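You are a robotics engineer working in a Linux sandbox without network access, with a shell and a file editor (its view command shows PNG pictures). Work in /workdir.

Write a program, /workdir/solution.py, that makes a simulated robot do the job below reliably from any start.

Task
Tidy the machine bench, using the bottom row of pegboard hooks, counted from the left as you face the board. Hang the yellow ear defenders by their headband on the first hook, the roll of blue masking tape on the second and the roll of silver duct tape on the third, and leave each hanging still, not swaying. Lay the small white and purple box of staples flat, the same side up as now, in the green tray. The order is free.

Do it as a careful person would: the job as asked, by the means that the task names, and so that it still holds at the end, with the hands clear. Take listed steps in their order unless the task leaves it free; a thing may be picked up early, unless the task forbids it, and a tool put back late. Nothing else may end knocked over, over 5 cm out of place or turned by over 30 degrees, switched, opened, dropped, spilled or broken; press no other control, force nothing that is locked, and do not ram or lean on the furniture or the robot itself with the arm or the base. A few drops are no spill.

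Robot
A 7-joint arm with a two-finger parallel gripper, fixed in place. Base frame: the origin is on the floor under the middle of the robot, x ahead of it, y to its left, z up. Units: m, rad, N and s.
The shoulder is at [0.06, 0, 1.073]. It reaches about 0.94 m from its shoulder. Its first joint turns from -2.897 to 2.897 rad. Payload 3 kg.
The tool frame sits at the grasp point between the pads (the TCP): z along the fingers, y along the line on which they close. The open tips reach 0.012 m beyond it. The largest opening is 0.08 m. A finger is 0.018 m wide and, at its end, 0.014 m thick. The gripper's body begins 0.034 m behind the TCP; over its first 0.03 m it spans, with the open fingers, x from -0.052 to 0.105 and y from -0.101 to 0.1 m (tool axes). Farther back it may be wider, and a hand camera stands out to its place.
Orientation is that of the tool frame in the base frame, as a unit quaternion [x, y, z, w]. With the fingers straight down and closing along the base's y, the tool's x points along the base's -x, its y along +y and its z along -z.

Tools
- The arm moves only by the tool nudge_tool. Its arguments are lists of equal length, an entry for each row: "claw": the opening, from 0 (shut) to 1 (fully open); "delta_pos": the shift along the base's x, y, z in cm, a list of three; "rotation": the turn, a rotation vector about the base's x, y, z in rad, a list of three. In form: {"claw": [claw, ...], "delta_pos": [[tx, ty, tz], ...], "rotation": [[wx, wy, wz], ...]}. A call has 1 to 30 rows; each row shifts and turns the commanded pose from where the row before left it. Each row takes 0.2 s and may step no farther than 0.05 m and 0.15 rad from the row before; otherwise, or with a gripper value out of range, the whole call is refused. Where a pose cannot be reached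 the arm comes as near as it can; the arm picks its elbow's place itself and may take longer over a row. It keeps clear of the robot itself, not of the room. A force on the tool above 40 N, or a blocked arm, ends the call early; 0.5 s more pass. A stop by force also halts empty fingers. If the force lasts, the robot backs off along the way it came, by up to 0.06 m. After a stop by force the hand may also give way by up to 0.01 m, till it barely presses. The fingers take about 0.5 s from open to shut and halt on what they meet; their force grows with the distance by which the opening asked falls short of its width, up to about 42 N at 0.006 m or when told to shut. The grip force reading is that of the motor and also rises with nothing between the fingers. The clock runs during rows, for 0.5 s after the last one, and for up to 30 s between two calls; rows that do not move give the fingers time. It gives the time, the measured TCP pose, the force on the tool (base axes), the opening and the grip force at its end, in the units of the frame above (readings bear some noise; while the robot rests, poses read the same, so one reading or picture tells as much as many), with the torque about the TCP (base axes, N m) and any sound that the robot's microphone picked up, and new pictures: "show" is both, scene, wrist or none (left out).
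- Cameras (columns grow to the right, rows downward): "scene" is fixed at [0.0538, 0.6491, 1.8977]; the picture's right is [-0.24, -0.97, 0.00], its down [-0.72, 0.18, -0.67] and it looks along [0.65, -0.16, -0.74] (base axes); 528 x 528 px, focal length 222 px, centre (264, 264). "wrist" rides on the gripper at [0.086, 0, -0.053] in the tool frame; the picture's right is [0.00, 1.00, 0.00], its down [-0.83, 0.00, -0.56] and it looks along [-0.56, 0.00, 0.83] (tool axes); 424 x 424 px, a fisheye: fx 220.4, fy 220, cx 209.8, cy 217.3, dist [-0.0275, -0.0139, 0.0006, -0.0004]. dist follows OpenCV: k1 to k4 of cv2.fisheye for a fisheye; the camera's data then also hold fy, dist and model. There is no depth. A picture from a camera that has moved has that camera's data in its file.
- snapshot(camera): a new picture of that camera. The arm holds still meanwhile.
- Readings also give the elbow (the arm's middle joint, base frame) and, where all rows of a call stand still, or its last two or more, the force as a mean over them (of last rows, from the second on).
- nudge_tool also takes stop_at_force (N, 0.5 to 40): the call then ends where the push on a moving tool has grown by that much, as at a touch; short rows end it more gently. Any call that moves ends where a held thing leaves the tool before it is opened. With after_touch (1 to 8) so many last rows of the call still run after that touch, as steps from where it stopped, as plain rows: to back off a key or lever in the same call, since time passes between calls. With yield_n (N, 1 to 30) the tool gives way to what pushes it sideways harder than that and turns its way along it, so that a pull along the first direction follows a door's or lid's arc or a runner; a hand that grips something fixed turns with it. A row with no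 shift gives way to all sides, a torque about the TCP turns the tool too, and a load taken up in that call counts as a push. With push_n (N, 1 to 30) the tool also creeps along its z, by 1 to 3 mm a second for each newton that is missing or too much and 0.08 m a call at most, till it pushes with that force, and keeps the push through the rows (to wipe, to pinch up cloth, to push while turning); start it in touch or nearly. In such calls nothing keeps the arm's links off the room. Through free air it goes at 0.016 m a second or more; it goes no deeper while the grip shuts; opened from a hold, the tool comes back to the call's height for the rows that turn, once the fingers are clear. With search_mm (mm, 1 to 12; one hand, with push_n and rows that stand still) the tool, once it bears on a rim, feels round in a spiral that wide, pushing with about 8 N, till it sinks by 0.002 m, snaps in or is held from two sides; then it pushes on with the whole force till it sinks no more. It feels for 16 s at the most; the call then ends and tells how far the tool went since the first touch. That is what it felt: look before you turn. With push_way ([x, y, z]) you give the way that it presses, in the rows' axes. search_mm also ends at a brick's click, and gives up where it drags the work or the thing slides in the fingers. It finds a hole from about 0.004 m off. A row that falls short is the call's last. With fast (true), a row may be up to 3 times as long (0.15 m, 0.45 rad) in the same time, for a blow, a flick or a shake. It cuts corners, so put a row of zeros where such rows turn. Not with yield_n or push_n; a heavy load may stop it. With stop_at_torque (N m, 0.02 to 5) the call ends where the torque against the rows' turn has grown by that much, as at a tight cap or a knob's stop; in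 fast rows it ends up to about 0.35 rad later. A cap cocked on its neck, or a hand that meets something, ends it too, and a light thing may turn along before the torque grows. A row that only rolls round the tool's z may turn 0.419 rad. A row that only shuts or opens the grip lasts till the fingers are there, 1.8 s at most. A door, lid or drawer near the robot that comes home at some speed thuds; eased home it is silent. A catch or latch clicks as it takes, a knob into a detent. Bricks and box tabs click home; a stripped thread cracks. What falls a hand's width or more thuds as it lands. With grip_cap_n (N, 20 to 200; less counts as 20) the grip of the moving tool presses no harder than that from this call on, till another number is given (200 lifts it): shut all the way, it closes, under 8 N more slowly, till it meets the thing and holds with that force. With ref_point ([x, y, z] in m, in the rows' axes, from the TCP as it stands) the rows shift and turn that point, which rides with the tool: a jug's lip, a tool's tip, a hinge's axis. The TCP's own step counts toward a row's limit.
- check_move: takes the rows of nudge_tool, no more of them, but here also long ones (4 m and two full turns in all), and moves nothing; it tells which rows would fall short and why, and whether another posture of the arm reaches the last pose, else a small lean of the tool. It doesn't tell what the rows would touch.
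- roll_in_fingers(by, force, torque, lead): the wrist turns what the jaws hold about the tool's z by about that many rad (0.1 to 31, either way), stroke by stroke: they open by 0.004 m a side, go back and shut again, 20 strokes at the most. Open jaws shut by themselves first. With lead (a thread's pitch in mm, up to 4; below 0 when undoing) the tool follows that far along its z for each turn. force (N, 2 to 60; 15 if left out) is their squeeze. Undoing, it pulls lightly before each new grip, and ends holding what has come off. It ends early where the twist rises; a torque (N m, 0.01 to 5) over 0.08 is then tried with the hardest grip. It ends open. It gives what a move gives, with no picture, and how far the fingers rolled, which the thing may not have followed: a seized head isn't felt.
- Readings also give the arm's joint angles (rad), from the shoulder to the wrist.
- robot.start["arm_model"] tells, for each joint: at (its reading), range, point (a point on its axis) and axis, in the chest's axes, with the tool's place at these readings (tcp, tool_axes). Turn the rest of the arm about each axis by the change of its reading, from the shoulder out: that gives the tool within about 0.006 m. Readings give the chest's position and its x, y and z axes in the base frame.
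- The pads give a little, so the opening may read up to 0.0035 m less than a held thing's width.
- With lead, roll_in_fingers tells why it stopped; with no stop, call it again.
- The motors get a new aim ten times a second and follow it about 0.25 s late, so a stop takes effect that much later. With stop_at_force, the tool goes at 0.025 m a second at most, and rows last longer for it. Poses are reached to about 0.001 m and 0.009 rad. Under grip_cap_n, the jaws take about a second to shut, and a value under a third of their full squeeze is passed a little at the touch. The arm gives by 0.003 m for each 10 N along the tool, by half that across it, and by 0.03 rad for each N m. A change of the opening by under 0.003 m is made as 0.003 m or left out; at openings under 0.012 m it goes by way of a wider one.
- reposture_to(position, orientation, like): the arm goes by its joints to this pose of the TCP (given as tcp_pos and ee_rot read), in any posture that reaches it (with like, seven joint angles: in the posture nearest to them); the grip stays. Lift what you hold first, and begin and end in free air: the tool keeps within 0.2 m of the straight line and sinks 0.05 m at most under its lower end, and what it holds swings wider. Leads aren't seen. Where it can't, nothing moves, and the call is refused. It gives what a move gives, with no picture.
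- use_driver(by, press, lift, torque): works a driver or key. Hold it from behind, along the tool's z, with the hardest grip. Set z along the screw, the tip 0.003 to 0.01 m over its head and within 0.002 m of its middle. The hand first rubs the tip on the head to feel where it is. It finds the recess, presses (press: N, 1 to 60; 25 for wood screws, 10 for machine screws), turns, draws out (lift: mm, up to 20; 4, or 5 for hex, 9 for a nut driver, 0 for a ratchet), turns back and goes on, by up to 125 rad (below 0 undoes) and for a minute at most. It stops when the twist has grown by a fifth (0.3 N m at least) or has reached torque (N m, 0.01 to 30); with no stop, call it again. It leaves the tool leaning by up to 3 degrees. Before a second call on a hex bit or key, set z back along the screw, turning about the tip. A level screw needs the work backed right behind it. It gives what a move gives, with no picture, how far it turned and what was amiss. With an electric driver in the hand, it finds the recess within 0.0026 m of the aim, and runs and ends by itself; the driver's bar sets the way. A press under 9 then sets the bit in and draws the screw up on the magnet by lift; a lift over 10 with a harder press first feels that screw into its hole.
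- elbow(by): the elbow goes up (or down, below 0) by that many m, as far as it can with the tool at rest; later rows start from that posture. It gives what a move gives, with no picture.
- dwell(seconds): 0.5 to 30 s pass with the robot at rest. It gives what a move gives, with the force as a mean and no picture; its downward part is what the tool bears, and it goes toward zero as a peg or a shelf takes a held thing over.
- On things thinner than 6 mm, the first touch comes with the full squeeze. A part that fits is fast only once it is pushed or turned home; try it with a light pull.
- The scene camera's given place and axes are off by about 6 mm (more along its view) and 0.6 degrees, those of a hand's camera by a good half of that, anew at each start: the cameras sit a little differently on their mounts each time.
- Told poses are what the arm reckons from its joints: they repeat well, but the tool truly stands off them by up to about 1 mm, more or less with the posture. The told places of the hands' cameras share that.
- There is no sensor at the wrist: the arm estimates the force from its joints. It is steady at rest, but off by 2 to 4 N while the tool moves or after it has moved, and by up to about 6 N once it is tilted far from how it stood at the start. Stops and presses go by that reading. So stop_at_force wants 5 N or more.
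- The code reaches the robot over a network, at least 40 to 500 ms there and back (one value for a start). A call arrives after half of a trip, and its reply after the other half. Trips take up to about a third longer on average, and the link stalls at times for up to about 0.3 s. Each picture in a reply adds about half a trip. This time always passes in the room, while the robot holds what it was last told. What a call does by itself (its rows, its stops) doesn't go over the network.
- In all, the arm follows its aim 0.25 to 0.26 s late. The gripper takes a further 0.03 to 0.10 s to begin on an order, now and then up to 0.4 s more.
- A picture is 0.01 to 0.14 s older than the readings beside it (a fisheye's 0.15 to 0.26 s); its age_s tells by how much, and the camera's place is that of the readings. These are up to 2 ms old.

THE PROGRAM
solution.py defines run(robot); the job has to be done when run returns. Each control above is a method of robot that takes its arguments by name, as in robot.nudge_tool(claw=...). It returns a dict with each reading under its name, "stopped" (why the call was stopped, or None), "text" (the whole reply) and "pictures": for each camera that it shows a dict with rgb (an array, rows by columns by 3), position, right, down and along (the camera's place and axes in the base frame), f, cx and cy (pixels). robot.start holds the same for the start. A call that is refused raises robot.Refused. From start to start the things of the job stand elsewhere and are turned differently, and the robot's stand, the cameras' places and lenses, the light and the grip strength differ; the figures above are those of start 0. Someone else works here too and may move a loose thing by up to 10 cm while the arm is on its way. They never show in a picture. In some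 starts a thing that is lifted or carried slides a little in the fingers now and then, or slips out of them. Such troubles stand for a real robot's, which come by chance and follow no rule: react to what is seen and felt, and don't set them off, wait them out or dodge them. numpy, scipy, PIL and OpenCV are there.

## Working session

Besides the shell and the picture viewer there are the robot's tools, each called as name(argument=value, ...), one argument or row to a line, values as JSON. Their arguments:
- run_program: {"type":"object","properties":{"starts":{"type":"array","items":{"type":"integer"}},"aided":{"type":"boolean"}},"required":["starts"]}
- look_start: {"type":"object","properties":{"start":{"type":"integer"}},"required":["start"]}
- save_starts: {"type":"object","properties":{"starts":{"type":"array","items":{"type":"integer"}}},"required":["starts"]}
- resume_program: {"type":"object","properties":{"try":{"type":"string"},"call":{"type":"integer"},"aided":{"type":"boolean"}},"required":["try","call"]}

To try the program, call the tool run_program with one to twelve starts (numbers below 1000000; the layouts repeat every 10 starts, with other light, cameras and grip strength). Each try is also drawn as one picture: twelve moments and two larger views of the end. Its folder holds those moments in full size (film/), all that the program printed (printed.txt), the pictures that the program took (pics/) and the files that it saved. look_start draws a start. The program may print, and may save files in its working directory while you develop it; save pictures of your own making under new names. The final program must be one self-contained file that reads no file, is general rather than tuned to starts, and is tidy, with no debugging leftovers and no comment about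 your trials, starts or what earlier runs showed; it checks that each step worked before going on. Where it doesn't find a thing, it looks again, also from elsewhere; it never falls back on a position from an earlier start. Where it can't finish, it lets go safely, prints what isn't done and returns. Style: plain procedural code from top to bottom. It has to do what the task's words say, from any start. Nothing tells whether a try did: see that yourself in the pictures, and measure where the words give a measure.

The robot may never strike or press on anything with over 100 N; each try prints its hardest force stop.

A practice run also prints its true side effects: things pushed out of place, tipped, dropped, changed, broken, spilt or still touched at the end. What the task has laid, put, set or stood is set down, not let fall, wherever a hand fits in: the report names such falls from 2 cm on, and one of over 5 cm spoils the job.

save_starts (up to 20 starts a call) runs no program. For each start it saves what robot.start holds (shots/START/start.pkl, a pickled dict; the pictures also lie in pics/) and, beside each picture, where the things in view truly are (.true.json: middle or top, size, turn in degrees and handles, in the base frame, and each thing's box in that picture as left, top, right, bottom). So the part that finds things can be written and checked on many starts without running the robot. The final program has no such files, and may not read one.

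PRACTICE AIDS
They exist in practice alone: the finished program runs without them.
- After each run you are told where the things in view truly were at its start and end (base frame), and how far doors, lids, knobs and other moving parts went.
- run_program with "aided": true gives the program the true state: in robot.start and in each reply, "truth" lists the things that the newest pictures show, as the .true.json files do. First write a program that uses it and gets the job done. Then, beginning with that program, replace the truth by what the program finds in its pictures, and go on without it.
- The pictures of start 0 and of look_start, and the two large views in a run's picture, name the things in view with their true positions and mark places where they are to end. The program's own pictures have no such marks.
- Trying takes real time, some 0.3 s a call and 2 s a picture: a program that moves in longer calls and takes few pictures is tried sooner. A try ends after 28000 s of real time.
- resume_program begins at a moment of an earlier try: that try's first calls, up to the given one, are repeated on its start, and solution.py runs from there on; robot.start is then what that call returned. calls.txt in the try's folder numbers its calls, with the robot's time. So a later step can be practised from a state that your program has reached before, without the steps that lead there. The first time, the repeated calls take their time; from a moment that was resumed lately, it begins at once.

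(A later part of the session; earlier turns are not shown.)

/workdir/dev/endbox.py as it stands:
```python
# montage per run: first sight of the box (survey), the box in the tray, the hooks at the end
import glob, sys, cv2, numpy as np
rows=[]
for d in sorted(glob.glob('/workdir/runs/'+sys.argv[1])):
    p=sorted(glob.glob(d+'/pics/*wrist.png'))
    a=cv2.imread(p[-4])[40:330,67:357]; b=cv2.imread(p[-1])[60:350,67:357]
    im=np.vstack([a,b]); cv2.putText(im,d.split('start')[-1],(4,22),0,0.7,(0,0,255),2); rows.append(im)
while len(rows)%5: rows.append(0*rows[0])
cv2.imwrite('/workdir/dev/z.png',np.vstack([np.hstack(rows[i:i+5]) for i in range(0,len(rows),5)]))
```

run_program(
  starts=[2110,3221,4332,5443,6554,7665,8776,9887,10998,12009,13114,14228],
)

```text
start 2110: the program ran to its end; ended at 327 s after 128 calls; force stops 0; side effects: none; picture: runs/026_start2110/film.png
truly, at the start (base frame, m): ear defenders middle [0.629, 0.322, 0.921], turned 141.0 degrees; bottom left pegboard hook top [0.36, 0.81, 1.503], turned -45.0 degrees; masking tape middle [0.383, 0.39, 0.892], turned 108.0 degrees; bottom second pegboard hook top [0.551, 0.642, 1.502], turned -45.0 degrees; duct tape middle [0.351, 0.17, 0.904], turned 33.0 degrees; bottom third pegboard hook top [0.701, 0.468, 1.503], turned -45.0 degrees; staple box middle [0.499, 0.197, 0.892], turned 133.0 degrees; offcuts tray inside top [0.573, -0.021, 0.928], turned 135.0 degrees; borer feed lever middle [0.756, -0.097, 1.324], turned to -0.0 degrees (shut 0.0, open 60.0); borer quill middle [0.746, 0.011, 1.114], slid to -0.0 (shut 0.0, open 0.05); borer spindle middle [0.746, 0.011, 1.018], turned to 0.0 degrees (shut 0.0, open 360.0); offcuts tray middle [0.573, -0.021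, 0.96], turned 135.0 degrees; masking tape middle [0.899, 0.307, 1.465], turned 124.0 degrees
truly, at the end (base frame, m): ear defenders middle [0.356, 0.81, 1.418], turned -53.0 degrees; bottom left pegboard hook top [0.36, 0.81, 1.503], turned -45.0 degrees; masking tape middle [0.551, 0.642, 1.465], turned -46.0 degrees; bottom second pegboard hook top [0.551, 0.642, 1.502], turned -45.0 degrees; duct tape middle [0.701, 0.469, 1.466], turned 132.0 degrees; bottom third pegboard hook top [0.701, 0.468, 1.503], turned -45.0 degrees; staple box middle [0.578, 0.008, 0.94], turned -118.0 degrees; offcuts tray inside top [0.573, -0.021, 0.928], turned 135.0 degrees; putty jar middle [0.509, 0.649, 1.335], turned -51.0 degrees; putty jar middle [0.566, 0.592, 1.335], turned -49.0 degrees; putty jar middle [0.449, 0.708, 1.335], turned -46.0 degrees; putty jar middle [0.624, 0.535, 1.335], turned -44.0 degrees; masking tape middle [0.647, 0.558, 1.669], turned 124.0 degrees; masking tape middle [0.379, 0.829, 1.668], turned 125.0 degrees
truly, parts that move: borer feed lever turns from 0 (shut) to 60 (open) degrees: -0 at the start, -0 to -0 on the way, -0 at the end; borer quill slides from 0 (shut) to 50 (open) mm: -0 at the start, -0 to -0 on the way, -0 at the end; borer spindle turns from 0 (shut) to 360 (open) degrees: 0 at the start, 0 to 0 on the way, 0 at the end; borer switch turns from -24 (shut) to 24 (open) degrees: -24 at the start, -24 to -24 on the way, -24 at the end; nailer contact tip slides from 0 (shut) to 6 (open) mm: -0 at the start, -0 to -0 on the way, -0 at the end; nailer trigger slides from 0 (shut) to 8 (open) mm: -0 at the start, -0 to -0 on the way, -0 at the end
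All is done.

start 3221: the program ran to its end; ended at 301 s after 120 calls; force stops 0; side effects: none; picture: runs/026_start3221/film.png
truly, at the start (base frame, m): ear defenders middle [0.723, -0.243, 0.921], turned 35.0 degrees; bottom left pegboard hook top [0.877, 0.268, 1.503], turned -90.0 degrees; masking tape middle [0.455, -0.027, 0.892], turned -56.0 degrees; bottom second pegboard hook top [0.893, 0.014, 1.502], turned -90.0 degrees; duct tape middle [0.396, -0.196, 0.904], turned -16.0 degrees; bottom third pegboard hook top [0.877, -0.214, 1.503], turned -90.0 degrees; staple box middle [0.62, 0.027, 0.892], turned 85.0 degrees; offcuts tray inside top [0.44, -0.47, 0.928], turned 90.0 degrees; putty jar middle [0.869, -0.032, 1.335], turned -94.0 degrees; putty jar middle [0.869, -0.113, 1.335], turned -89.0 degrees; putty jar middle [0.868, 0.049, 1.335], turned -96.0 degrees; putty jar middle [0.868, 0.134, 1.335], turned -91.0 degrees
truly, at the end (base frame, m): ear defenders middle [0.87, 0.27, 1.418], turned -86.0 degrees; bottom left pegboard hook top [0.877, 0.268, 1.503], turned -90.0 degrees; masking tape middle [0.894, 0.014, 1.464], turned 88.0 degrees; bottom second pegboard hook top [0.893, 0.014, 1.502], turned -90.0 degrees; duct tape middle [0.878, -0.214, 1.466], turned 78.0 degrees; bottom third pegboard hook top [0.877, -0.214, 1.503], turned -90.0 degrees; staple box middle [0.429, -0.452, 0.94], turned 17.0 degrees; offcuts tray inside top [0.44, -0.47, 0.928], turned 90.0 degrees; putty jar middle [0.868, 0.049, 1.335], turned -96.0 degrees; putty jar middle [0.869, -0.032, 1.335], turned -94.0 degrees; putty jar middle [0.868, 0.134, 1.335], turned -91.0 degrees; putty jar middle [0.869, -0.113, 1.335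], turned -89.0 degrees; masking tape middle [0.903, -0.113, 1.669], turned 79.0 degrees; masking tape middle [0.904, 0.268, 1.668], turned 80.0 degrees
truly, parts that move: borer switch turns from -24 (shut) to 24 (open) degrees: -24 at the start, -24 to -24 on the way, -24 at the end; borer quill slides from 0 (shut) to 50 (open) mm: -0 at the start, -0 to -0 on the way, -0 at the end; borer spindle turns from 0 (shut) to 360 (open) degrees: 0 at the start, 0 to 0 on the way, 0 at the end; nailer contact tip slides from 0 (shut) to 6 (open) mm: -0 at the start, -0 to -0 on the way, -0 at the end; nailer trigger slides from 0 (shut) to 8 (open) mm: -0 at the start, -0 to -0 on the way, -0 at the end; borer feed lever turns from 0 (shut) to 60 (open) degrees: -0 at the start, -0 to -0 on the way, -0 at the end
All is done.

start 4332: the program ran to its end; ended at 340 s after 139 calls; force stops 0; side effects: none; picture: runs/026_start4332/film.png
truly, at the start (base frame, m): ear defenders middle [0.516, 0.332, 0.921], turned 45.0 degrees; bottom left pegboard hook top [0.324, 0.845, 1.503], turned -45.0 degrees; masking tape middle [0.233, 0.378, 0.892], turned 72.0 degrees; bottom second pegboard hook top [0.516, 0.677, 1.502], turned -45.0 degrees; duct tape middle [0.301, 0.12, 0.904], turned -157.0 degrees; bottom third pegboard hook top [0.665, 0.504, 1.503], turned -45.0 degrees; staple box middle [0.378, 0.277, 0.892], turned -13.0 degrees; offcuts tray inside top [0.537, 0.014, 0.928], turned 135.0 degrees; borer feed lever middle [0.721, -0.062, 1.324], turned to -0.0 degrees (shut 0.0, open 60.0); borer quill middle [0.711, 0.046, 1.114], slid to -0.0 (shut 0.0, open 0.05); borer spindle middle [0.711, 0.046, 1.018], turned to 0.0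 degrees (shut 0.0, open 360.0); offcuts tray middle [0.537, 0.014, 0.96], turned 135.0 degrees
truly, at the end (base frame, m): ear defenders middle [0.317, 0.843, 1.418], turned -51.0 degrees; bottom left pegboard hook top [0.324, 0.845, 1.503], turned -45.0 degrees; masking tape middle [0.516, 0.677, 1.465], turned 145.0 degrees; bottom second pegboard hook top [0.516, 0.677, 1.502], turned -45.0 degrees; duct tape middle [0.666, 0.505, 1.466], turned 150.0 degrees; bottom third pegboard hook top [0.665, 0.504, 1.503], turned -45.0 degrees; putty jar middle [0.473, 0.684, 1.335], turned -51.0 degrees; putty jar middle [0.531, 0.627, 1.335], turned -49.0 degrees; putty jar middle [0.413, 0.744, 1.335], turned -46.0 degrees; putty jar middle [0.588, 0.57, 1.335], turned -44.0 degrees; masking tape middle [0.612, 0.594, 1.669], turned 124.0 degrees; masking tape middle [0.343, 0.864, 1.668], turned 125.0 degrees
truly, parts that move: borer feed lever turns from 0 (shut) to 60 (open) degrees: -0 at the start, -0 to -0 on the way, -0 at the end; borer quill slides from 0 (shut) to 50 (open) mm: -0 at the start, -0 to -0 on the way, -0 at the end; borer spindle turns from 0 (shut) to 360 (open) degrees: 0 at the start, 0 to 0 on the way, 0 at the end; borer switch turns from -24 (shut) to 24 (open) degrees: -24 at the start, -24 to -24 on the way, -24 at the end; nailer contact tip slides from 0 (shut) to 6 (open) mm: -0 at the start, -0 to -0 on the way, -0 at the end; nailer trigger slides from 0 (shut) to 8 (open) mm: -0 at the start, -0 to -0 on the way, -0 at the end
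Trouble: the duct tape slipped out of the fingers.
All is done.

start 5443: the program ran to its end; ended at 270 s after 116 calls; force stops 0; side effects: none; picture: runs/026_start5443/film.png
truly, at the start (base frame, m): ear defenders middle [0.59, 0.27, 0.921], turned -116.0 degrees; bottom left pegboard hook top [0.36, 0.81, 1.503], turned -45.0 degrees; masking tape middle [0.231, 0.293, 0.892], turned 16.0 degrees; bottom second pegboard hook top [0.551, 0.642, 1.502], turned -45.0 degrees; duct tape middle [0.353, 0.162, 0.904], turned -144.0 degrees; bottom third pegboard hook top [0.701, 0.468, 1.503], turned -45.0 degrees; staple box middle [0.359, 0.452, 0.892], turned -90.0 degrees; offcuts tray inside top [0.573, -0.021, 0.928], turned 135.0 degrees; borer switch middle [0.704, -0.032, 1.236], turned to -24.0 degrees (shut -24.0, open 24.0); borer feed lever middle [0.756, -0.097, 1.324], turned to -0.0 degrees (shut 0.0, open 60.0); borer quill middle [0.746, 0.011, 1.114], slid to -0.0 (shut 0.0, open 0.05); borer spindle middle [0.746, 0.011, 1.018], turned to 0.0 degrees (shut 0.0, open 360.0); offcuts tray middle [0.573, -0.021, 0.96], turned 135.0 degrees
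truly, at the end (base frame, m): ear defenders middle [0.351, 0.804, 1.418], turned -36.0 degrees; bottom left pegboard hook top [0.36, 0.81, 1.503], turned -45.0 degrees; masking tape middle [0.551, 0.642, 1.464], turned 135.0 degrees; bottom second pegboard hook top [0.551, 0.642, 1.502], turned -45.0 degrees; duct tape middle [0.701, 0.469, 1.465], turned -47.0 degrees; bottom third pegboard hook top [0.701, 0.468, 1.503], turned -45.0 degrees; staple box middle [0.57, 0.0, 0.94], turned -135.0 degrees; offcuts tray inside top [0.573, -0.021, 0.928], turned 135.0 degrees; putty jar middle [0.509, 0.649, 1.335], turned -51.0 degrees; putty jar middle [0.566, 0.592, 1.335], turned -49.0 degrees; putty jar middle [0.449, 0.708, 1.335], turned -46.0 degrees; putty jar middle [0.624, 0.535, 1.335], turned -44.0 degrees; masking tape middle [0.647, 0.558, 1.669], turned 124.0 degrees; masking tape middle [0.379, 0.829, 1.668], turned 125.0 degrees
truly, parts that move: borer switch turns from -24 (shut) to 24 (open) degrees: -24 at the start, -24 to -24 on the way, -24 at the end; borer feed lever turns from 0 (shut) to 60 (open) degrees: -0 at the start, -0 to -0 on the way, -0 at the end; borer quill slides from 0 (shut) to 50 (open) mm: -0 at the start, -0 to -0 on the way, -0 at the end; borer spindle turns from 0 (shut) to 360 (open) degrees: 0 at the start, 0 to 0 on the way, 0 at the end; nailer contact tip slides from 0 (shut) to 6 (open) mm: -0 at the start, -0 to -0 on the way, -0 at the end; nailer trigger slides from 0 (shut) to 8 (open) mm: -0 at the start, -0 to -0 on the way, -0 at the end
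All is done.

start 6554: the program ran to its end; ended at 328 s after 140 calls; force stops 0; side effects: none; picture: runs/026_start6554/film.png
truly, at the start (base frame, m): ear defenders middle [0.661, -0.095, 0.921], turned 82.0 degrees; bottom left pegboard hook top [0.827, 0.418, 1.503], turned -90.0 degrees; masking tape middle [0.331, 0.151, 0.892], turned 11.0 degrees; bottom second pegboard hook top [0.843, 0.164, 1.502], turned -90.0 degrees; duct tape middle [0.414, -0.065, 0.904], turned 55.0 degrees; bottom third pegboard hook top [0.827, -0.064, 1.503], turned -90.0 degrees; staple box middle [0.8, 0.073, 0.892], turned 170.0 degrees; offcuts tray inside top [0.39, -0.32, 0.928], turned 90.0 degrees; putty jar middle [0.819, 0.037, 1.335], turned -89.0 degrees; putty jar middle [0.819, 0.118, 1.335], turned -94.0 degrees; putty jar middle [0.818, 0.199, 1.335], turned -96.0 degrees
truly, at the end (base frame, m): ear defenders middle [0.822, 0.423, 1.418], turned -93.0 degrees; bottom left pegboard hook top [0.827, 0.418, 1.503], turned -90.0 degrees; masking tape middle [0.845, 0.164, 1.465], turned 91.0 degrees; bottom second pegboard hook top [0.843, 0.164, 1.502], turned -90.0 degrees; duct tape middle [0.827, -0.065, 1.465], turned 90.0 degrees; bottom third pegboard hook top [0.827, -0.064, 1.503], turned -90.0 degrees; staple box middle [0.415, -0.302, 0.94], turned -163.0 degrees; offcuts tray inside top [0.39, -0.32, 0.928], turned 90.0 degrees; putty jar middle [0.818, 0.199, 1.335], turned -96.0 degrees; putty jar middle [0.819, 0.118, 1.335], turned -94.0 degrees; putty jar middle [0.818, 0.284, 1.335], turned -91.0 degrees; putty jar middle [0.819, 0.037, 1.335], turned -89.0 degrees; masking tape middle [0.853, 0.037, 1.669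], turned 79.0 degrees; masking tape middle [0.854, 0.418, 1.668], turned 80.0 degrees
truly, parts that move: borer switch turns from -24 (shut) to 24 (open) degrees: -24 at the start, -24 to -24 on the way, -24 at the end; borer quill slides from 0 (shut) to 50 (open) mm: -0 at the start, -0 to -0 on the way, -0 at the end; borer spindle turns from 0 (shut) to 360 (open) degrees: 0 at the start, 0 to 0 on the way, 0 at the end; nailer contact tip slides from 0 (shut) to 6 (open) mm: -0 at the start, -0 to -0 on the way, -0 at the end; nailer trigger slides from 0 (shut) to 8 (open) mm: -0 at the start, -0 to -0 on the way, -0 at the end; borer feed lever turns from 0 (shut) to 60 (open) degrees: -0 at the start, -0 to -0 on the way, -0 at the end
Trouble: the ear defenders slipped out of the fingers.
All is done.

start 7665: the program ran to its end; ended at 326 s after 120 calls; force stops 0; side effects: none; picture: runs/026_start7665/film.png
truly, at the start (base frame, m): ear defenders middle [0.613, 0.433, 0.921], turned -12.0 degrees; bottom left pegboard hook top [0.36, 0.81, 1.503], turned -45.0 degrees; masking tape middle [0.205, 0.288, 0.892], turned -9.0 degrees; bottom second pegboard hook top [0.551, 0.642, 1.502], turned -45.0 degrees; duct tape middle [0.371, 0.199, 0.904], turned 39.0 degrees; bottom third pegboard hook top [0.701, 0.468, 1.503], turned -45.0 degrees; staple box middle [0.375, 0.445, 0.892], turned -37.0 degrees; offcuts tray inside top [0.573, -0.021, 0.928], turned 135.0 degrees; borer switch middle [0.704, -0.032, 1.236], turned to -24.0 degrees (shut -24.0, open 24.0); borer feed lever middle [0.756, -0.097, 1.324], turned to -0.0 degrees (shut 0.0, open 60.0); borer quill middle [0.746, 0.011, 1.114], slid to -0.0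 (shut 0.0, open 0.05); borer spindle middle [0.746, 0.011, 1.018], turned to 0.0 degrees (shut 0.0, open 360.0); offcuts tray middle [0.573, -0.021, 0.96], turned 135.0 degrees
truly, at the end (base frame, m): ear defenders middle [0.357, 0.814, 1.418], turned -48.0 degrees; bottom left pegboard hook top [0.36, 0.81, 1.503], turned -45.0 degrees; masking tape middle [0.55, 0.641, 1.464], turned 130.0 degrees; bottom second pegboard hook top [0.551, 0.642, 1.502], turned -45.0 degrees; duct tape middle [0.702, 0.47, 1.466], turned 127.0 degrees; bottom third pegboard hook top [0.701, 0.468, 1.503], turned -45.0 degrees; staple box middle [0.552, -0.017, 0.94], turned 62.0 degrees; offcuts tray inside top [0.573, -0.021, 0.928], turned 135.0 degrees; putty jar middle [0.509, 0.649, 1.335], turned -51.0 degrees; putty jar middle [0.566, 0.592, 1.335], turned -49.0 degrees; putty jar middle [0.449, 0.708, 1.335], turned -46.0 degrees; putty jar middle [0.624, 0.535, 1.335], turned -44.0 degrees; masking tape middle [0.647, 0.558, 1.669], turned 124.0 degrees; masking tape middle [0.379, 0.829, 1.668], turned 125.0 degrees
truly, parts that move: borer switch turns from -24 (shut) to 24 (open) degrees: -24 at the start, -24 to -24 on the way, -24 at the end; borer feed lever turns from 0 (shut) to 60 (open) degrees: -0 at the start, -0 to -0 on the way, -0 at the end; borer quill slides from 0 (shut) to 50 (open) mm: -0 at the start, -0 to -0 on the way, -0 at the end; borer spindle turns from 0 (shut) to 360 (open) degrees: 0 at the start, 0 to 0 on the way, 0 at the end; nailer contact tip slides from 0 (shut) to 6 (open) mm: -0 at the start, -0 to -0 on the way, -0 at the end; nailer trigger slides from 0 (shut) to 8 (open) mm: -0 at the start, -0 to -0 on the way, -0 at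 the end
All is done.

start 8776: the program ran to its end; ended at 360 s after 167 calls; force stops 0; side effects: none; picture: runs/026_start8776/film.png
truly, at the start (base frame, m): ear defenders middle [0.595, 0.44, 0.921], turned 6.0 degrees; bottom left pegboard hook top [0.36, 0.81, 1.503], turned -45.0 degrees; masking tape middle [0.175, 0.248, 0.892], turned -103.0 degrees; bottom second pegboard hook top [0.551, 0.642, 1.502], turned -45.0 degrees; duct tape middle [0.355, 0.186, 0.904], turned 45.0 degrees; bottom third pegboard hook top [0.701, 0.468, 1.503], turned -45.0 degrees; staple box middle [0.447, 0.264, 0.892], turned -31.0 degrees; offcuts tray inside top [0.573, -0.021, 0.928], turned 135.0 degrees; borer quill middle [0.746, 0.011, 1.114], slid to -0.0 (shut 0.0, open 0.05); borer feed lever middle [0.756, -0.097, 1.324], turned to -0.0 degrees (shut 0.0, open 60.0); borer spindle middle [0.746, 0.011, 1.018], turned to 0.0 degrees (shut 0.0, open 360.0); offcuts tray middle [0.573, -0.021, 0.96], turned 135.0 degrees; masking tape middle [0.899, 0.307, 1.465], turned 124.0 degrees; putty jar middle [0.624, 0.535, 1.335], turned -44.0 degrees
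truly, at the end (base frame, m): ear defenders middle [0.354, 0.803, 1.419], turned -34.0 degrees; bottom left pegboard hook top [0.36, 0.81, 1.503], turned -45.0 degrees; masking tape middle [0.552, 0.643, 1.465], turned -44.0 degrees; bottom second pegboard hook top [0.551, 0.642, 1.502], turned -45.0 degrees; duct tape middle [0.702, 0.469, 1.465], turned 130.0 degrees; bottom third pegboard hook top [0.701, 0.468, 1.503], turned -45.0 degrees; putty jar middle [0.509, 0.649, 1.335], turned -51.0 degrees; putty jar middle [0.566, 0.592, 1.335], turned -49.0 degrees; putty jar middle [0.449, 0.708, 1.335], turned -46.0 degrees; putty jar middle [0.624, 0.535, 1.335], turned -44.0 degrees; masking tape middle [0.647, 0.558, 1.669], turned 124.0 degrees; masking tape middle [0.379, 0.829, 1.668], turned 125.0 degrees
truly, parts that move: borer quill slides from 0 (shut) to 50 (open) mm: -0 at the start, -0 to -0 on the way, -0 at the end; borer feed lever turns from 0 (shut) to 60 (open) degrees: -0 at the start, -0 to -0 on the way, -0 at the end; borer spindle turns from 0 (shut) to 360 (open) degrees: 0 at the start, 0 to 0 on the way, 0 at the end; borer switch turns from -24 (shut) to 24 (open) degrees: -24 at the start, -24 to -24 on the way, -24 at the end; nailer contact tip slides from 0 (shut) to 6 (open) mm: -0 at the start, -0 to -0 on the way, -0 at the end; nailer trigger slides from 0 (shut) to 8 (open) mm: -0 at the start, -0 to -0 on the way, -0 at the end
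Trouble: the ear defenders slipped out of the fingers.
Trouble: the staple box slipped out of the fingers.
All is done.

start 9887: the program ran to its end; ended at 334 s after 148 calls; force stops 0; side effects: none; picture: runs/026_start9887/film.png
truly, at the start (base frame, m): ear defenders middle [0.578, 0.308, 0.921], turned 46.0 degrees; bottom left pegboard hook top [0.36, 0.81, 1.503], turned -45.0 degrees; masking tape middle [0.177, 0.268, 0.892], turned -67.0 degrees; bottom second pegboard hook top [0.551, 0.642, 1.502], turned -45.0 degrees; duct tape middle [0.291, 0.117, 0.904], turned -171.0 degrees; bottom third pegboard hook top [0.701, 0.468, 1.503], turned -45.0 degrees; staple box middle [0.253, 0.569, 0.892], turned -57.0 degrees; offcuts tray inside top [0.573, -0.021, 0.928], turned 135.0 degrees; borer switch middle [0.704, -0.032, 1.236], turned to -24.0 degrees (shut -24.0, open 24.0); borer feed lever middle [0.756, -0.097, 1.324], turned to -0.0 degrees (shut 0.0, open 60.0); borer quill middle [0.746, 0.011, 1.114], slid to -0.0 (shut 0.0, open 0.05); borer spindle middle [0.746, 0.011, 1.018], turned to 0.0 degrees (shut 0.0, open 360.0); offcuts tray middle [0.573, -0.021, 0.96], turned 135.0 degrees
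truly, at the end (base frame, m): ear defenders middle [0.359, 0.814, 1.418], turned -45.0 degrees; bottom left pegboard hook top [0.36, 0.81, 1.503], turned -45.0 degrees; masking tape middle [0.551, 0.641, 1.465], turned -34.0 degrees; bottom second pegboard hook top [0.551, 0.642, 1.502], turned -45.0 degrees; duct tape middle [0.702, 0.469, 1.465], turned -50.0 degrees; bottom third pegboard hook top [0.701, 0.468, 1.503], turned -45.0 degrees; putty jar middle [0.509, 0.649, 1.335], turned -51.0 degrees; putty jar middle [0.566, 0.592, 1.335], turned -49.0 degrees; putty jar middle [0.449, 0.708, 1.335], turned -46.0 degrees; putty jar middle [0.624, 0.535, 1.335], turned -44.0 degrees; masking tape middle [0.647, 0.558, 1.669], turned 124.0 degrees; masking tape middle [0.379, 0.829, 1.668], turned 125.0 degrees
truly, parts that move: borer switch turns from -24 (shut) to 24 (open) degrees: -24 at the start, -24 to -24 on the way, -24 at the end; borer feed lever turns from 0 (shut) to 60 (open) degrees: -0 at the start, -0 to -0 on the way, -0 at the end; borer quill slides from 0 (shut) to 50 (open) mm: -0 at the start, -0 to -0 on the way, -0 at the end; borer spindle turns from 0 (shut) to 360 (open) degrees: 0 at the start, 0 to 0 on the way, 0 at the end; nailer contact tip slides from 0 (shut) to 6 (open) mm: -0 at the start, -0 to -0 on the way, -0 at the end; nailer trigger slides from 0 (shut) to 8 (open) mm: -0 at the start, -0 to -0 on the way, -0 at the end
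Trouble: the ear defenders slipped out of the fingers.
All is done.

start 10998: the program ran to its end; ended at 290 s after 123 calls; force stops 0; side effects: none; picture: runs/026_start10998/film.png
truly, at the start (base frame, m): ear defenders middle [0.618, 0.322, 0.921], turned 126.0 degrees; bottom left pegboard hook top [0.36, 0.81, 1.503], turned -45.0 degrees; masking tape middle [0.25, 0.345, 0.892], turned 31.0 degrees; bottom second pegboard hook top [0.551, 0.642, 1.502], turned -45.0 degrees; duct tape middle [0.364, 0.221, 0.904], turned 148.0 degrees; bottom third pegboard hook top [0.701, 0.468, 1.503], turned -45.0 degrees; staple box middle [0.287, 0.601, 0.892], turned -29.0 degrees; offcuts tray inside top [0.573, -0.021, 0.928], turned 135.0 degrees; borer switch middle [0.704, -0.032, 1.236], turned to -24.0 degrees (shut -24.0, open 24.0); borer feed lever middle [0.756, -0.097, 1.324], turned to -0.0 degrees (shut 0.0, open 60.0); borer quill middle [0.746, 0.011, 1.114], slid to -0.0 (shut 0.0, open 0.05); borer spindle middle [0.746, 0.011, 1.018], turned to 0.0 degrees (shut 0.0, open 360.0); offcuts tray middle [0.573, -0.021, 0.96], turned 135.0 degrees
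truly, at the end (base frame, m): ear defenders middle [0.353, 0.806, 1.418], turned -38.0 degrees; bottom left pegboard hook top [0.36, 0.81, 1.503], turned -45.0 degrees; masking tape middle [0.552, 0.643, 1.464], turned 136.0 degrees; bottom second pegboard hook top [0.551, 0.642, 1.502], turned -45.0 degrees; duct tape middle [0.702, 0.47, 1.466], turned 138.0 degrees; bottom third pegboard hook top [0.701, 0.468, 1.503], turned -45.0 degrees; putty jar middle [0.509, 0.649, 1.335], turned -51.0 degrees; putty jar middle [0.566, 0.592, 1.335], turned -49.0 degrees; putty jar middle [0.449, 0.708, 1.335], turned -46.0 degrees; putty jar middle [0.624, 0.535, 1.335], turned -44.0 degrees; masking tape middle [0.647, 0.558, 1.669], turned 124.0 degrees; masking tape middle [0.379, 0.829, 1.668], turned 125.0 degrees
truly, parts that move: borer switch turns from -24 (shut) to 24 (open) degrees: -24 at the start, -24 to -24 on the way, -24 at the end; borer feed lever turns from 0 (shut) to 60 (open) degrees: -0 at the start, -0 to -0 on the way, -0 at the end; borer quill slides from 0 (shut) to 50 (open) mm: -0 at the start, -0 to -0 on the way, -0 at the end; borer spindle turns from 0 (shut) to 360 (open) degrees: 0 at the start, 0 to 0 on the way, 0 at the end; nailer contact tip slides from 0 (shut) to 6 (open) mm: -0 at the start, -0 to -0 on the way, -0 at the end; nailer trigger slides from 0 (shut) to 8 (open) mm: -0 at the start, -0 to -0 on the way, -0 at the end
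All is done.

start 12009: the program ran to its end; ended at 256 s after 118 calls; force stops 0; side effects: none; picture: runs/026_start12009/film.png
truly, at the start (base frame, m): ear defenders middle [0.681, -0.077, 0.921], turned -67.0 degrees; bottom left pegboard hook top [0.827, 0.418, 1.503], turned -90.0 degrees; masking tape middle [0.327, 0.128, 0.892], turned 122.0 degrees; bottom second pegboard hook top [0.843, 0.164, 1.502], turned -90.0 degrees; duct tape middle [0.315, -0.058, 0.904], turned -31.0 degrees; bottom third pegboard hook top [0.827, -0.064, 1.503], turned -90.0 degrees; staple box middle [0.577, 0.28, 0.892], turned -86.0 degrees; offcuts tray inside top [0.39, -0.32, 0.928], turned 90.0 degrees; putty jar middle [0.819, 0.037, 1.335], turned -89.0 degrees; putty jar middle [0.819, 0.118, 1.335], turned -94.0 degrees; putty jar middle [0.818, 0.199, 1.335], turned -96.0 degrees; putty jar middle [0.818, 0.284, 1.335], turned -91.0 degrees
truly, at the end (base frame, m): ear defenders middle [0.819, 0.423, 1.418], turned -95.0 degrees; bottom left pegboard hook top [0.827, 0.418, 1.503], turned -90.0 degrees; masking tape middle [0.844, 0.164, 1.465], turned -99.0 degrees; bottom second pegboard hook top [0.843, 0.164, 1.502], turned -90.0 degrees; duct tape middle [0.828, -0.064, 1.466], turned 79.0 degrees; bottom third pegboard hook top [0.827, -0.064, 1.503], turned -90.0 degrees; staple box middle [0.414, -0.301, 0.94], turned -180.0 degrees; offcuts tray inside top [0.39, -0.32, 0.928], turned 90.0 degrees; putty jar middle [0.818, 0.199, 1.335], turned -96.0 degrees; putty jar middle [0.819, 0.118, 1.335], turned -94.0 degrees; putty jar middle [0.818, 0.284, 1.335], turned -91.0 degrees; putty jar middle [0.819, 0.037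, 1.335], turned -89.0 degrees; masking tape middle [0.853, 0.037, 1.669], turned 79.0 degrees; masking tape middle [0.854, 0.418, 1.668], turned 80.0 degrees
truly, parts that move: borer switch turns from -24 (shut) to 24 (open) degrees: -24 at the start, -24 to -24 on the way, -24 at the end; borer quill slides from 0 (shut) to 50 (open) mm: -0 at the start, -0 to -0 on the way, -0 at the end; borer spindle turns from 0 (shut) to 360 (open) degrees: 0 at the start, 0 to 0 on the way, 0 at the end; nailer contact tip slides from 0 (shut) to 6 (open) mm: -0 at the start, -0 to -0 on the way, -0 at the end; nailer trigger slides from 0 (shut) to 8 (open) mm: -0 at the start, -0 to -0 on the way, -0 at the end; borer feed lever turns from 0 (shut) to 60 (open) degrees: -0 at the start, -0 to -0 on the way, -0 at the end
All is done.

start 13114: the program ran to its end; ended at 407 s after 163 calls; force stops 0; side effects: none; picture: runs/026_start13114/film.png
truly, at the start (base frame, m): ear defenders middle [0.661, -0.095, 0.921], turned 82.0 degrees; bottom left pegboard hook top [0.827, 0.418, 1.503], turned -90.0 degrees; masking tape middle [0.331, 0.151, 0.892], turned 11.0 degrees; bottom second pegboard hook top [0.843, 0.164, 1.502], turned -90.0 degrees; duct tape middle [0.414, -0.065, 0.904], turned 55.0 degrees; bottom third pegboard hook top [0.827, -0.064, 1.503], turned -90.0 degrees; staple box middle [0.8, 0.073, 0.892], turned 170.0 degrees; offcuts tray inside top [0.39, -0.32, 0.928], turned 90.0 degrees; putty jar middle [0.819, 0.037, 1.335], turned -89.0 degrees; putty jar middle [0.819, 0.118, 1.335], turned -94.0 degrees; putty jar middle [0.818, 0.199, 1.335], turned -96.0 degrees; putty jar middle [0.818, 0.284, 1.335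], turned -91.0 degrees
truly, at the end (base frame, m): ear defenders middle [0.82, 0.422, 1.418], turned -95.0 degrees; bottom left pegboard hook top [0.827, 0.418, 1.503], turned -90.0 degrees; masking tape middle [0.843, 0.165, 1.465], turned 91.0 degrees; bottom second pegboard hook top [0.843, 0.164, 1.502], turned -90.0 degrees; duct tape middle [0.827, -0.065, 1.466], turned 88.0 degrees; bottom third pegboard hook top [0.827, -0.064, 1.503], turned -90.0 degrees; staple box middle [0.415, -0.301, 0.94], turned -162.0 degrees; offcuts tray inside top [0.39, -0.32, 0.928], turned 90.0 degrees; putty jar middle [0.818, 0.199, 1.335], turned -96.0 degrees; putty jar middle [0.819, 0.118, 1.335], turned -94.0 degrees; putty jar middle [0.818, 0.284, 1.335], turned -91.0 degrees; putty jar middle [0.819, 0.037, 1.335], turned -89.0 degrees; masking tape middle [0.853, 0.037, 1.669], turned 79.0 degrees; masking tape middle [0.854, 0.418, 1.668], turned 80.0 degrees
truly, parts that move: borer switch turns from -24 (shut) to 24 (open) degrees: -24 at the start, -24 to -24 on the way, -24 at the end; borer quill slides from 0 (shut) to 50 (open) mm: -0 at the start, -0 to -0 on the way, -0 at the end; borer spindle turns from 0 (shut) to 360 (open) degrees: 0 at the start, 0 to 0 on the way, 0 at the end; nailer contact tip slides from 0 (shut) to 6 (open) mm: -0 at the start, -0 to -0 on the way, -0 at the end; nailer trigger slides from 0 (shut) to 8 (open) mm: -0 at the start, -0 to -0 on the way, -0 at the end; borer feed lever turns from 0 (shut) to 60 (open) degrees: -0 at the start, -0 to -0 on the way, -0 at the end
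Trouble: the ear defenders slipped out of the fingers.
Trouble: the duct tape slipped out of the fingers.
All is done.

start 14228: the program ran to its end; ended at 288 s after 126 calls; force stops 0; side effects: none; picture: runs/026_start14228/film.png
truly, at the start (base frame, m): ear defenders middle [0.618, 0.322, 0.921], turned 126.0 degrees; bottom left pegboard hook top [0.36, 0.81, 1.503], turned -45.0 degrees; masking tape middle [0.25, 0.345, 0.892], turned 31.0 degrees; bottom second pegboard hook top [0.551, 0.642, 1.502], turned -45.0 degrees; duct tape middle [0.364, 0.221, 0.904], turned 148.0 degrees; bottom third pegboard hook top [0.701, 0.468, 1.503], turned -45.0 degrees; staple box middle [0.287, 0.601, 0.892], turned -29.0 degrees; offcuts tray inside top [0.573, -0.021, 0.928], turned 135.0 degrees; borer switch middle [0.704, -0.032, 1.236], turned to -24.0 degrees (shut -24.0, open 24.0); borer feed lever middle [0.756, -0.097, 1.324], turned to -0.0 degrees (shut 0.0, open 60.0); borer quill middle [0.746, 0.011, 1.114], slid to -0.0 (shut 0.0, open 0.05); borer spindle middle [0.746, 0.011, 1.018], turned to 0.0 degrees (shut 0.0, open 360.0); offcuts tray middle [0.573, -0.021, 0.96], turned 135.0 degrees
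truly, at the end (base frame, m): ear defenders middle [0.359, 0.812, 1.418], turned -45.0 degrees; bottom left pegboard hook top [0.36, 0.81, 1.503], turned -45.0 degrees; masking tape middle [0.552, 0.643, 1.464], turned 135.0 degrees; bottom second pegboard hook top [0.551, 0.642, 1.502], turned -45.0 degrees; duct tape middle [0.702, 0.47, 1.466], turned 145.0 degrees; bottom third pegboard hook top [0.701, 0.468, 1.503], turned -45.0 degrees; putty jar middle [0.509, 0.649, 1.335], turned -51.0 degrees; putty jar middle [0.566, 0.592, 1.335], turned -49.0 degrees; putty jar middle [0.449, 0.708, 1.335], turned -46.0 degrees; putty jar middle [0.624, 0.535, 1.335], turned -44.0 degrees; masking tape middle [0.647, 0.558, 1.669], turned 124.0 degrees; masking tape middle [0.379, 0.829, 1.668], turned 125.0 degrees
truly, parts that move: borer switch turns from -24 (shut) to 24 (open) degrees: -24 at the start, -24 to -24 on the way, -24 at the end; borer feed lever turns from 0 (shut) to 60 (open) degrees: -0 at the start, -0 to -0 on the way, -0 at the end; borer quill slides from 0 (shut) to 50 (open) mm: -0 at the start, -0 to -0 on the way, -0 at the end; borer spindle turns from 0 (shut) to 360 (open) degrees: 0 at the start, 0 to 0 on the way, 0 at the end; nailer contact tip slides from 0 (shut) to 6 (open) mm: -0 at the start, -0 to -0 on the way, -0 at the end; nailer trigger slides from 0 (shut) to 8 (open) mm: -0 at the start, -0 to -0 on the way, -0 at the end
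All is done.
```

```bash
cd /workdir; sed -i 's/cv2.imwrite(\(.*\)$/cv2.imwrite("\/workdir\/dev\/z.png",cv2.resize(np.vstack([np.hstack(rows[i:i+6]) for i in range(0,len(rows),6)]),None,fx=.7,fy=.7,interpolation=cv2.INTER_AREA))/; s/len(rows)%5/len(rows)%6/' dev/endbox.py; python dev/endbox.py '026_*'; cat runs/026_start8776/printed.txt
```

```text
Trouble: the ear defenders slipped out of the fingers.
Trouble: the staple box slipped out of the fingers.
All is done.
```

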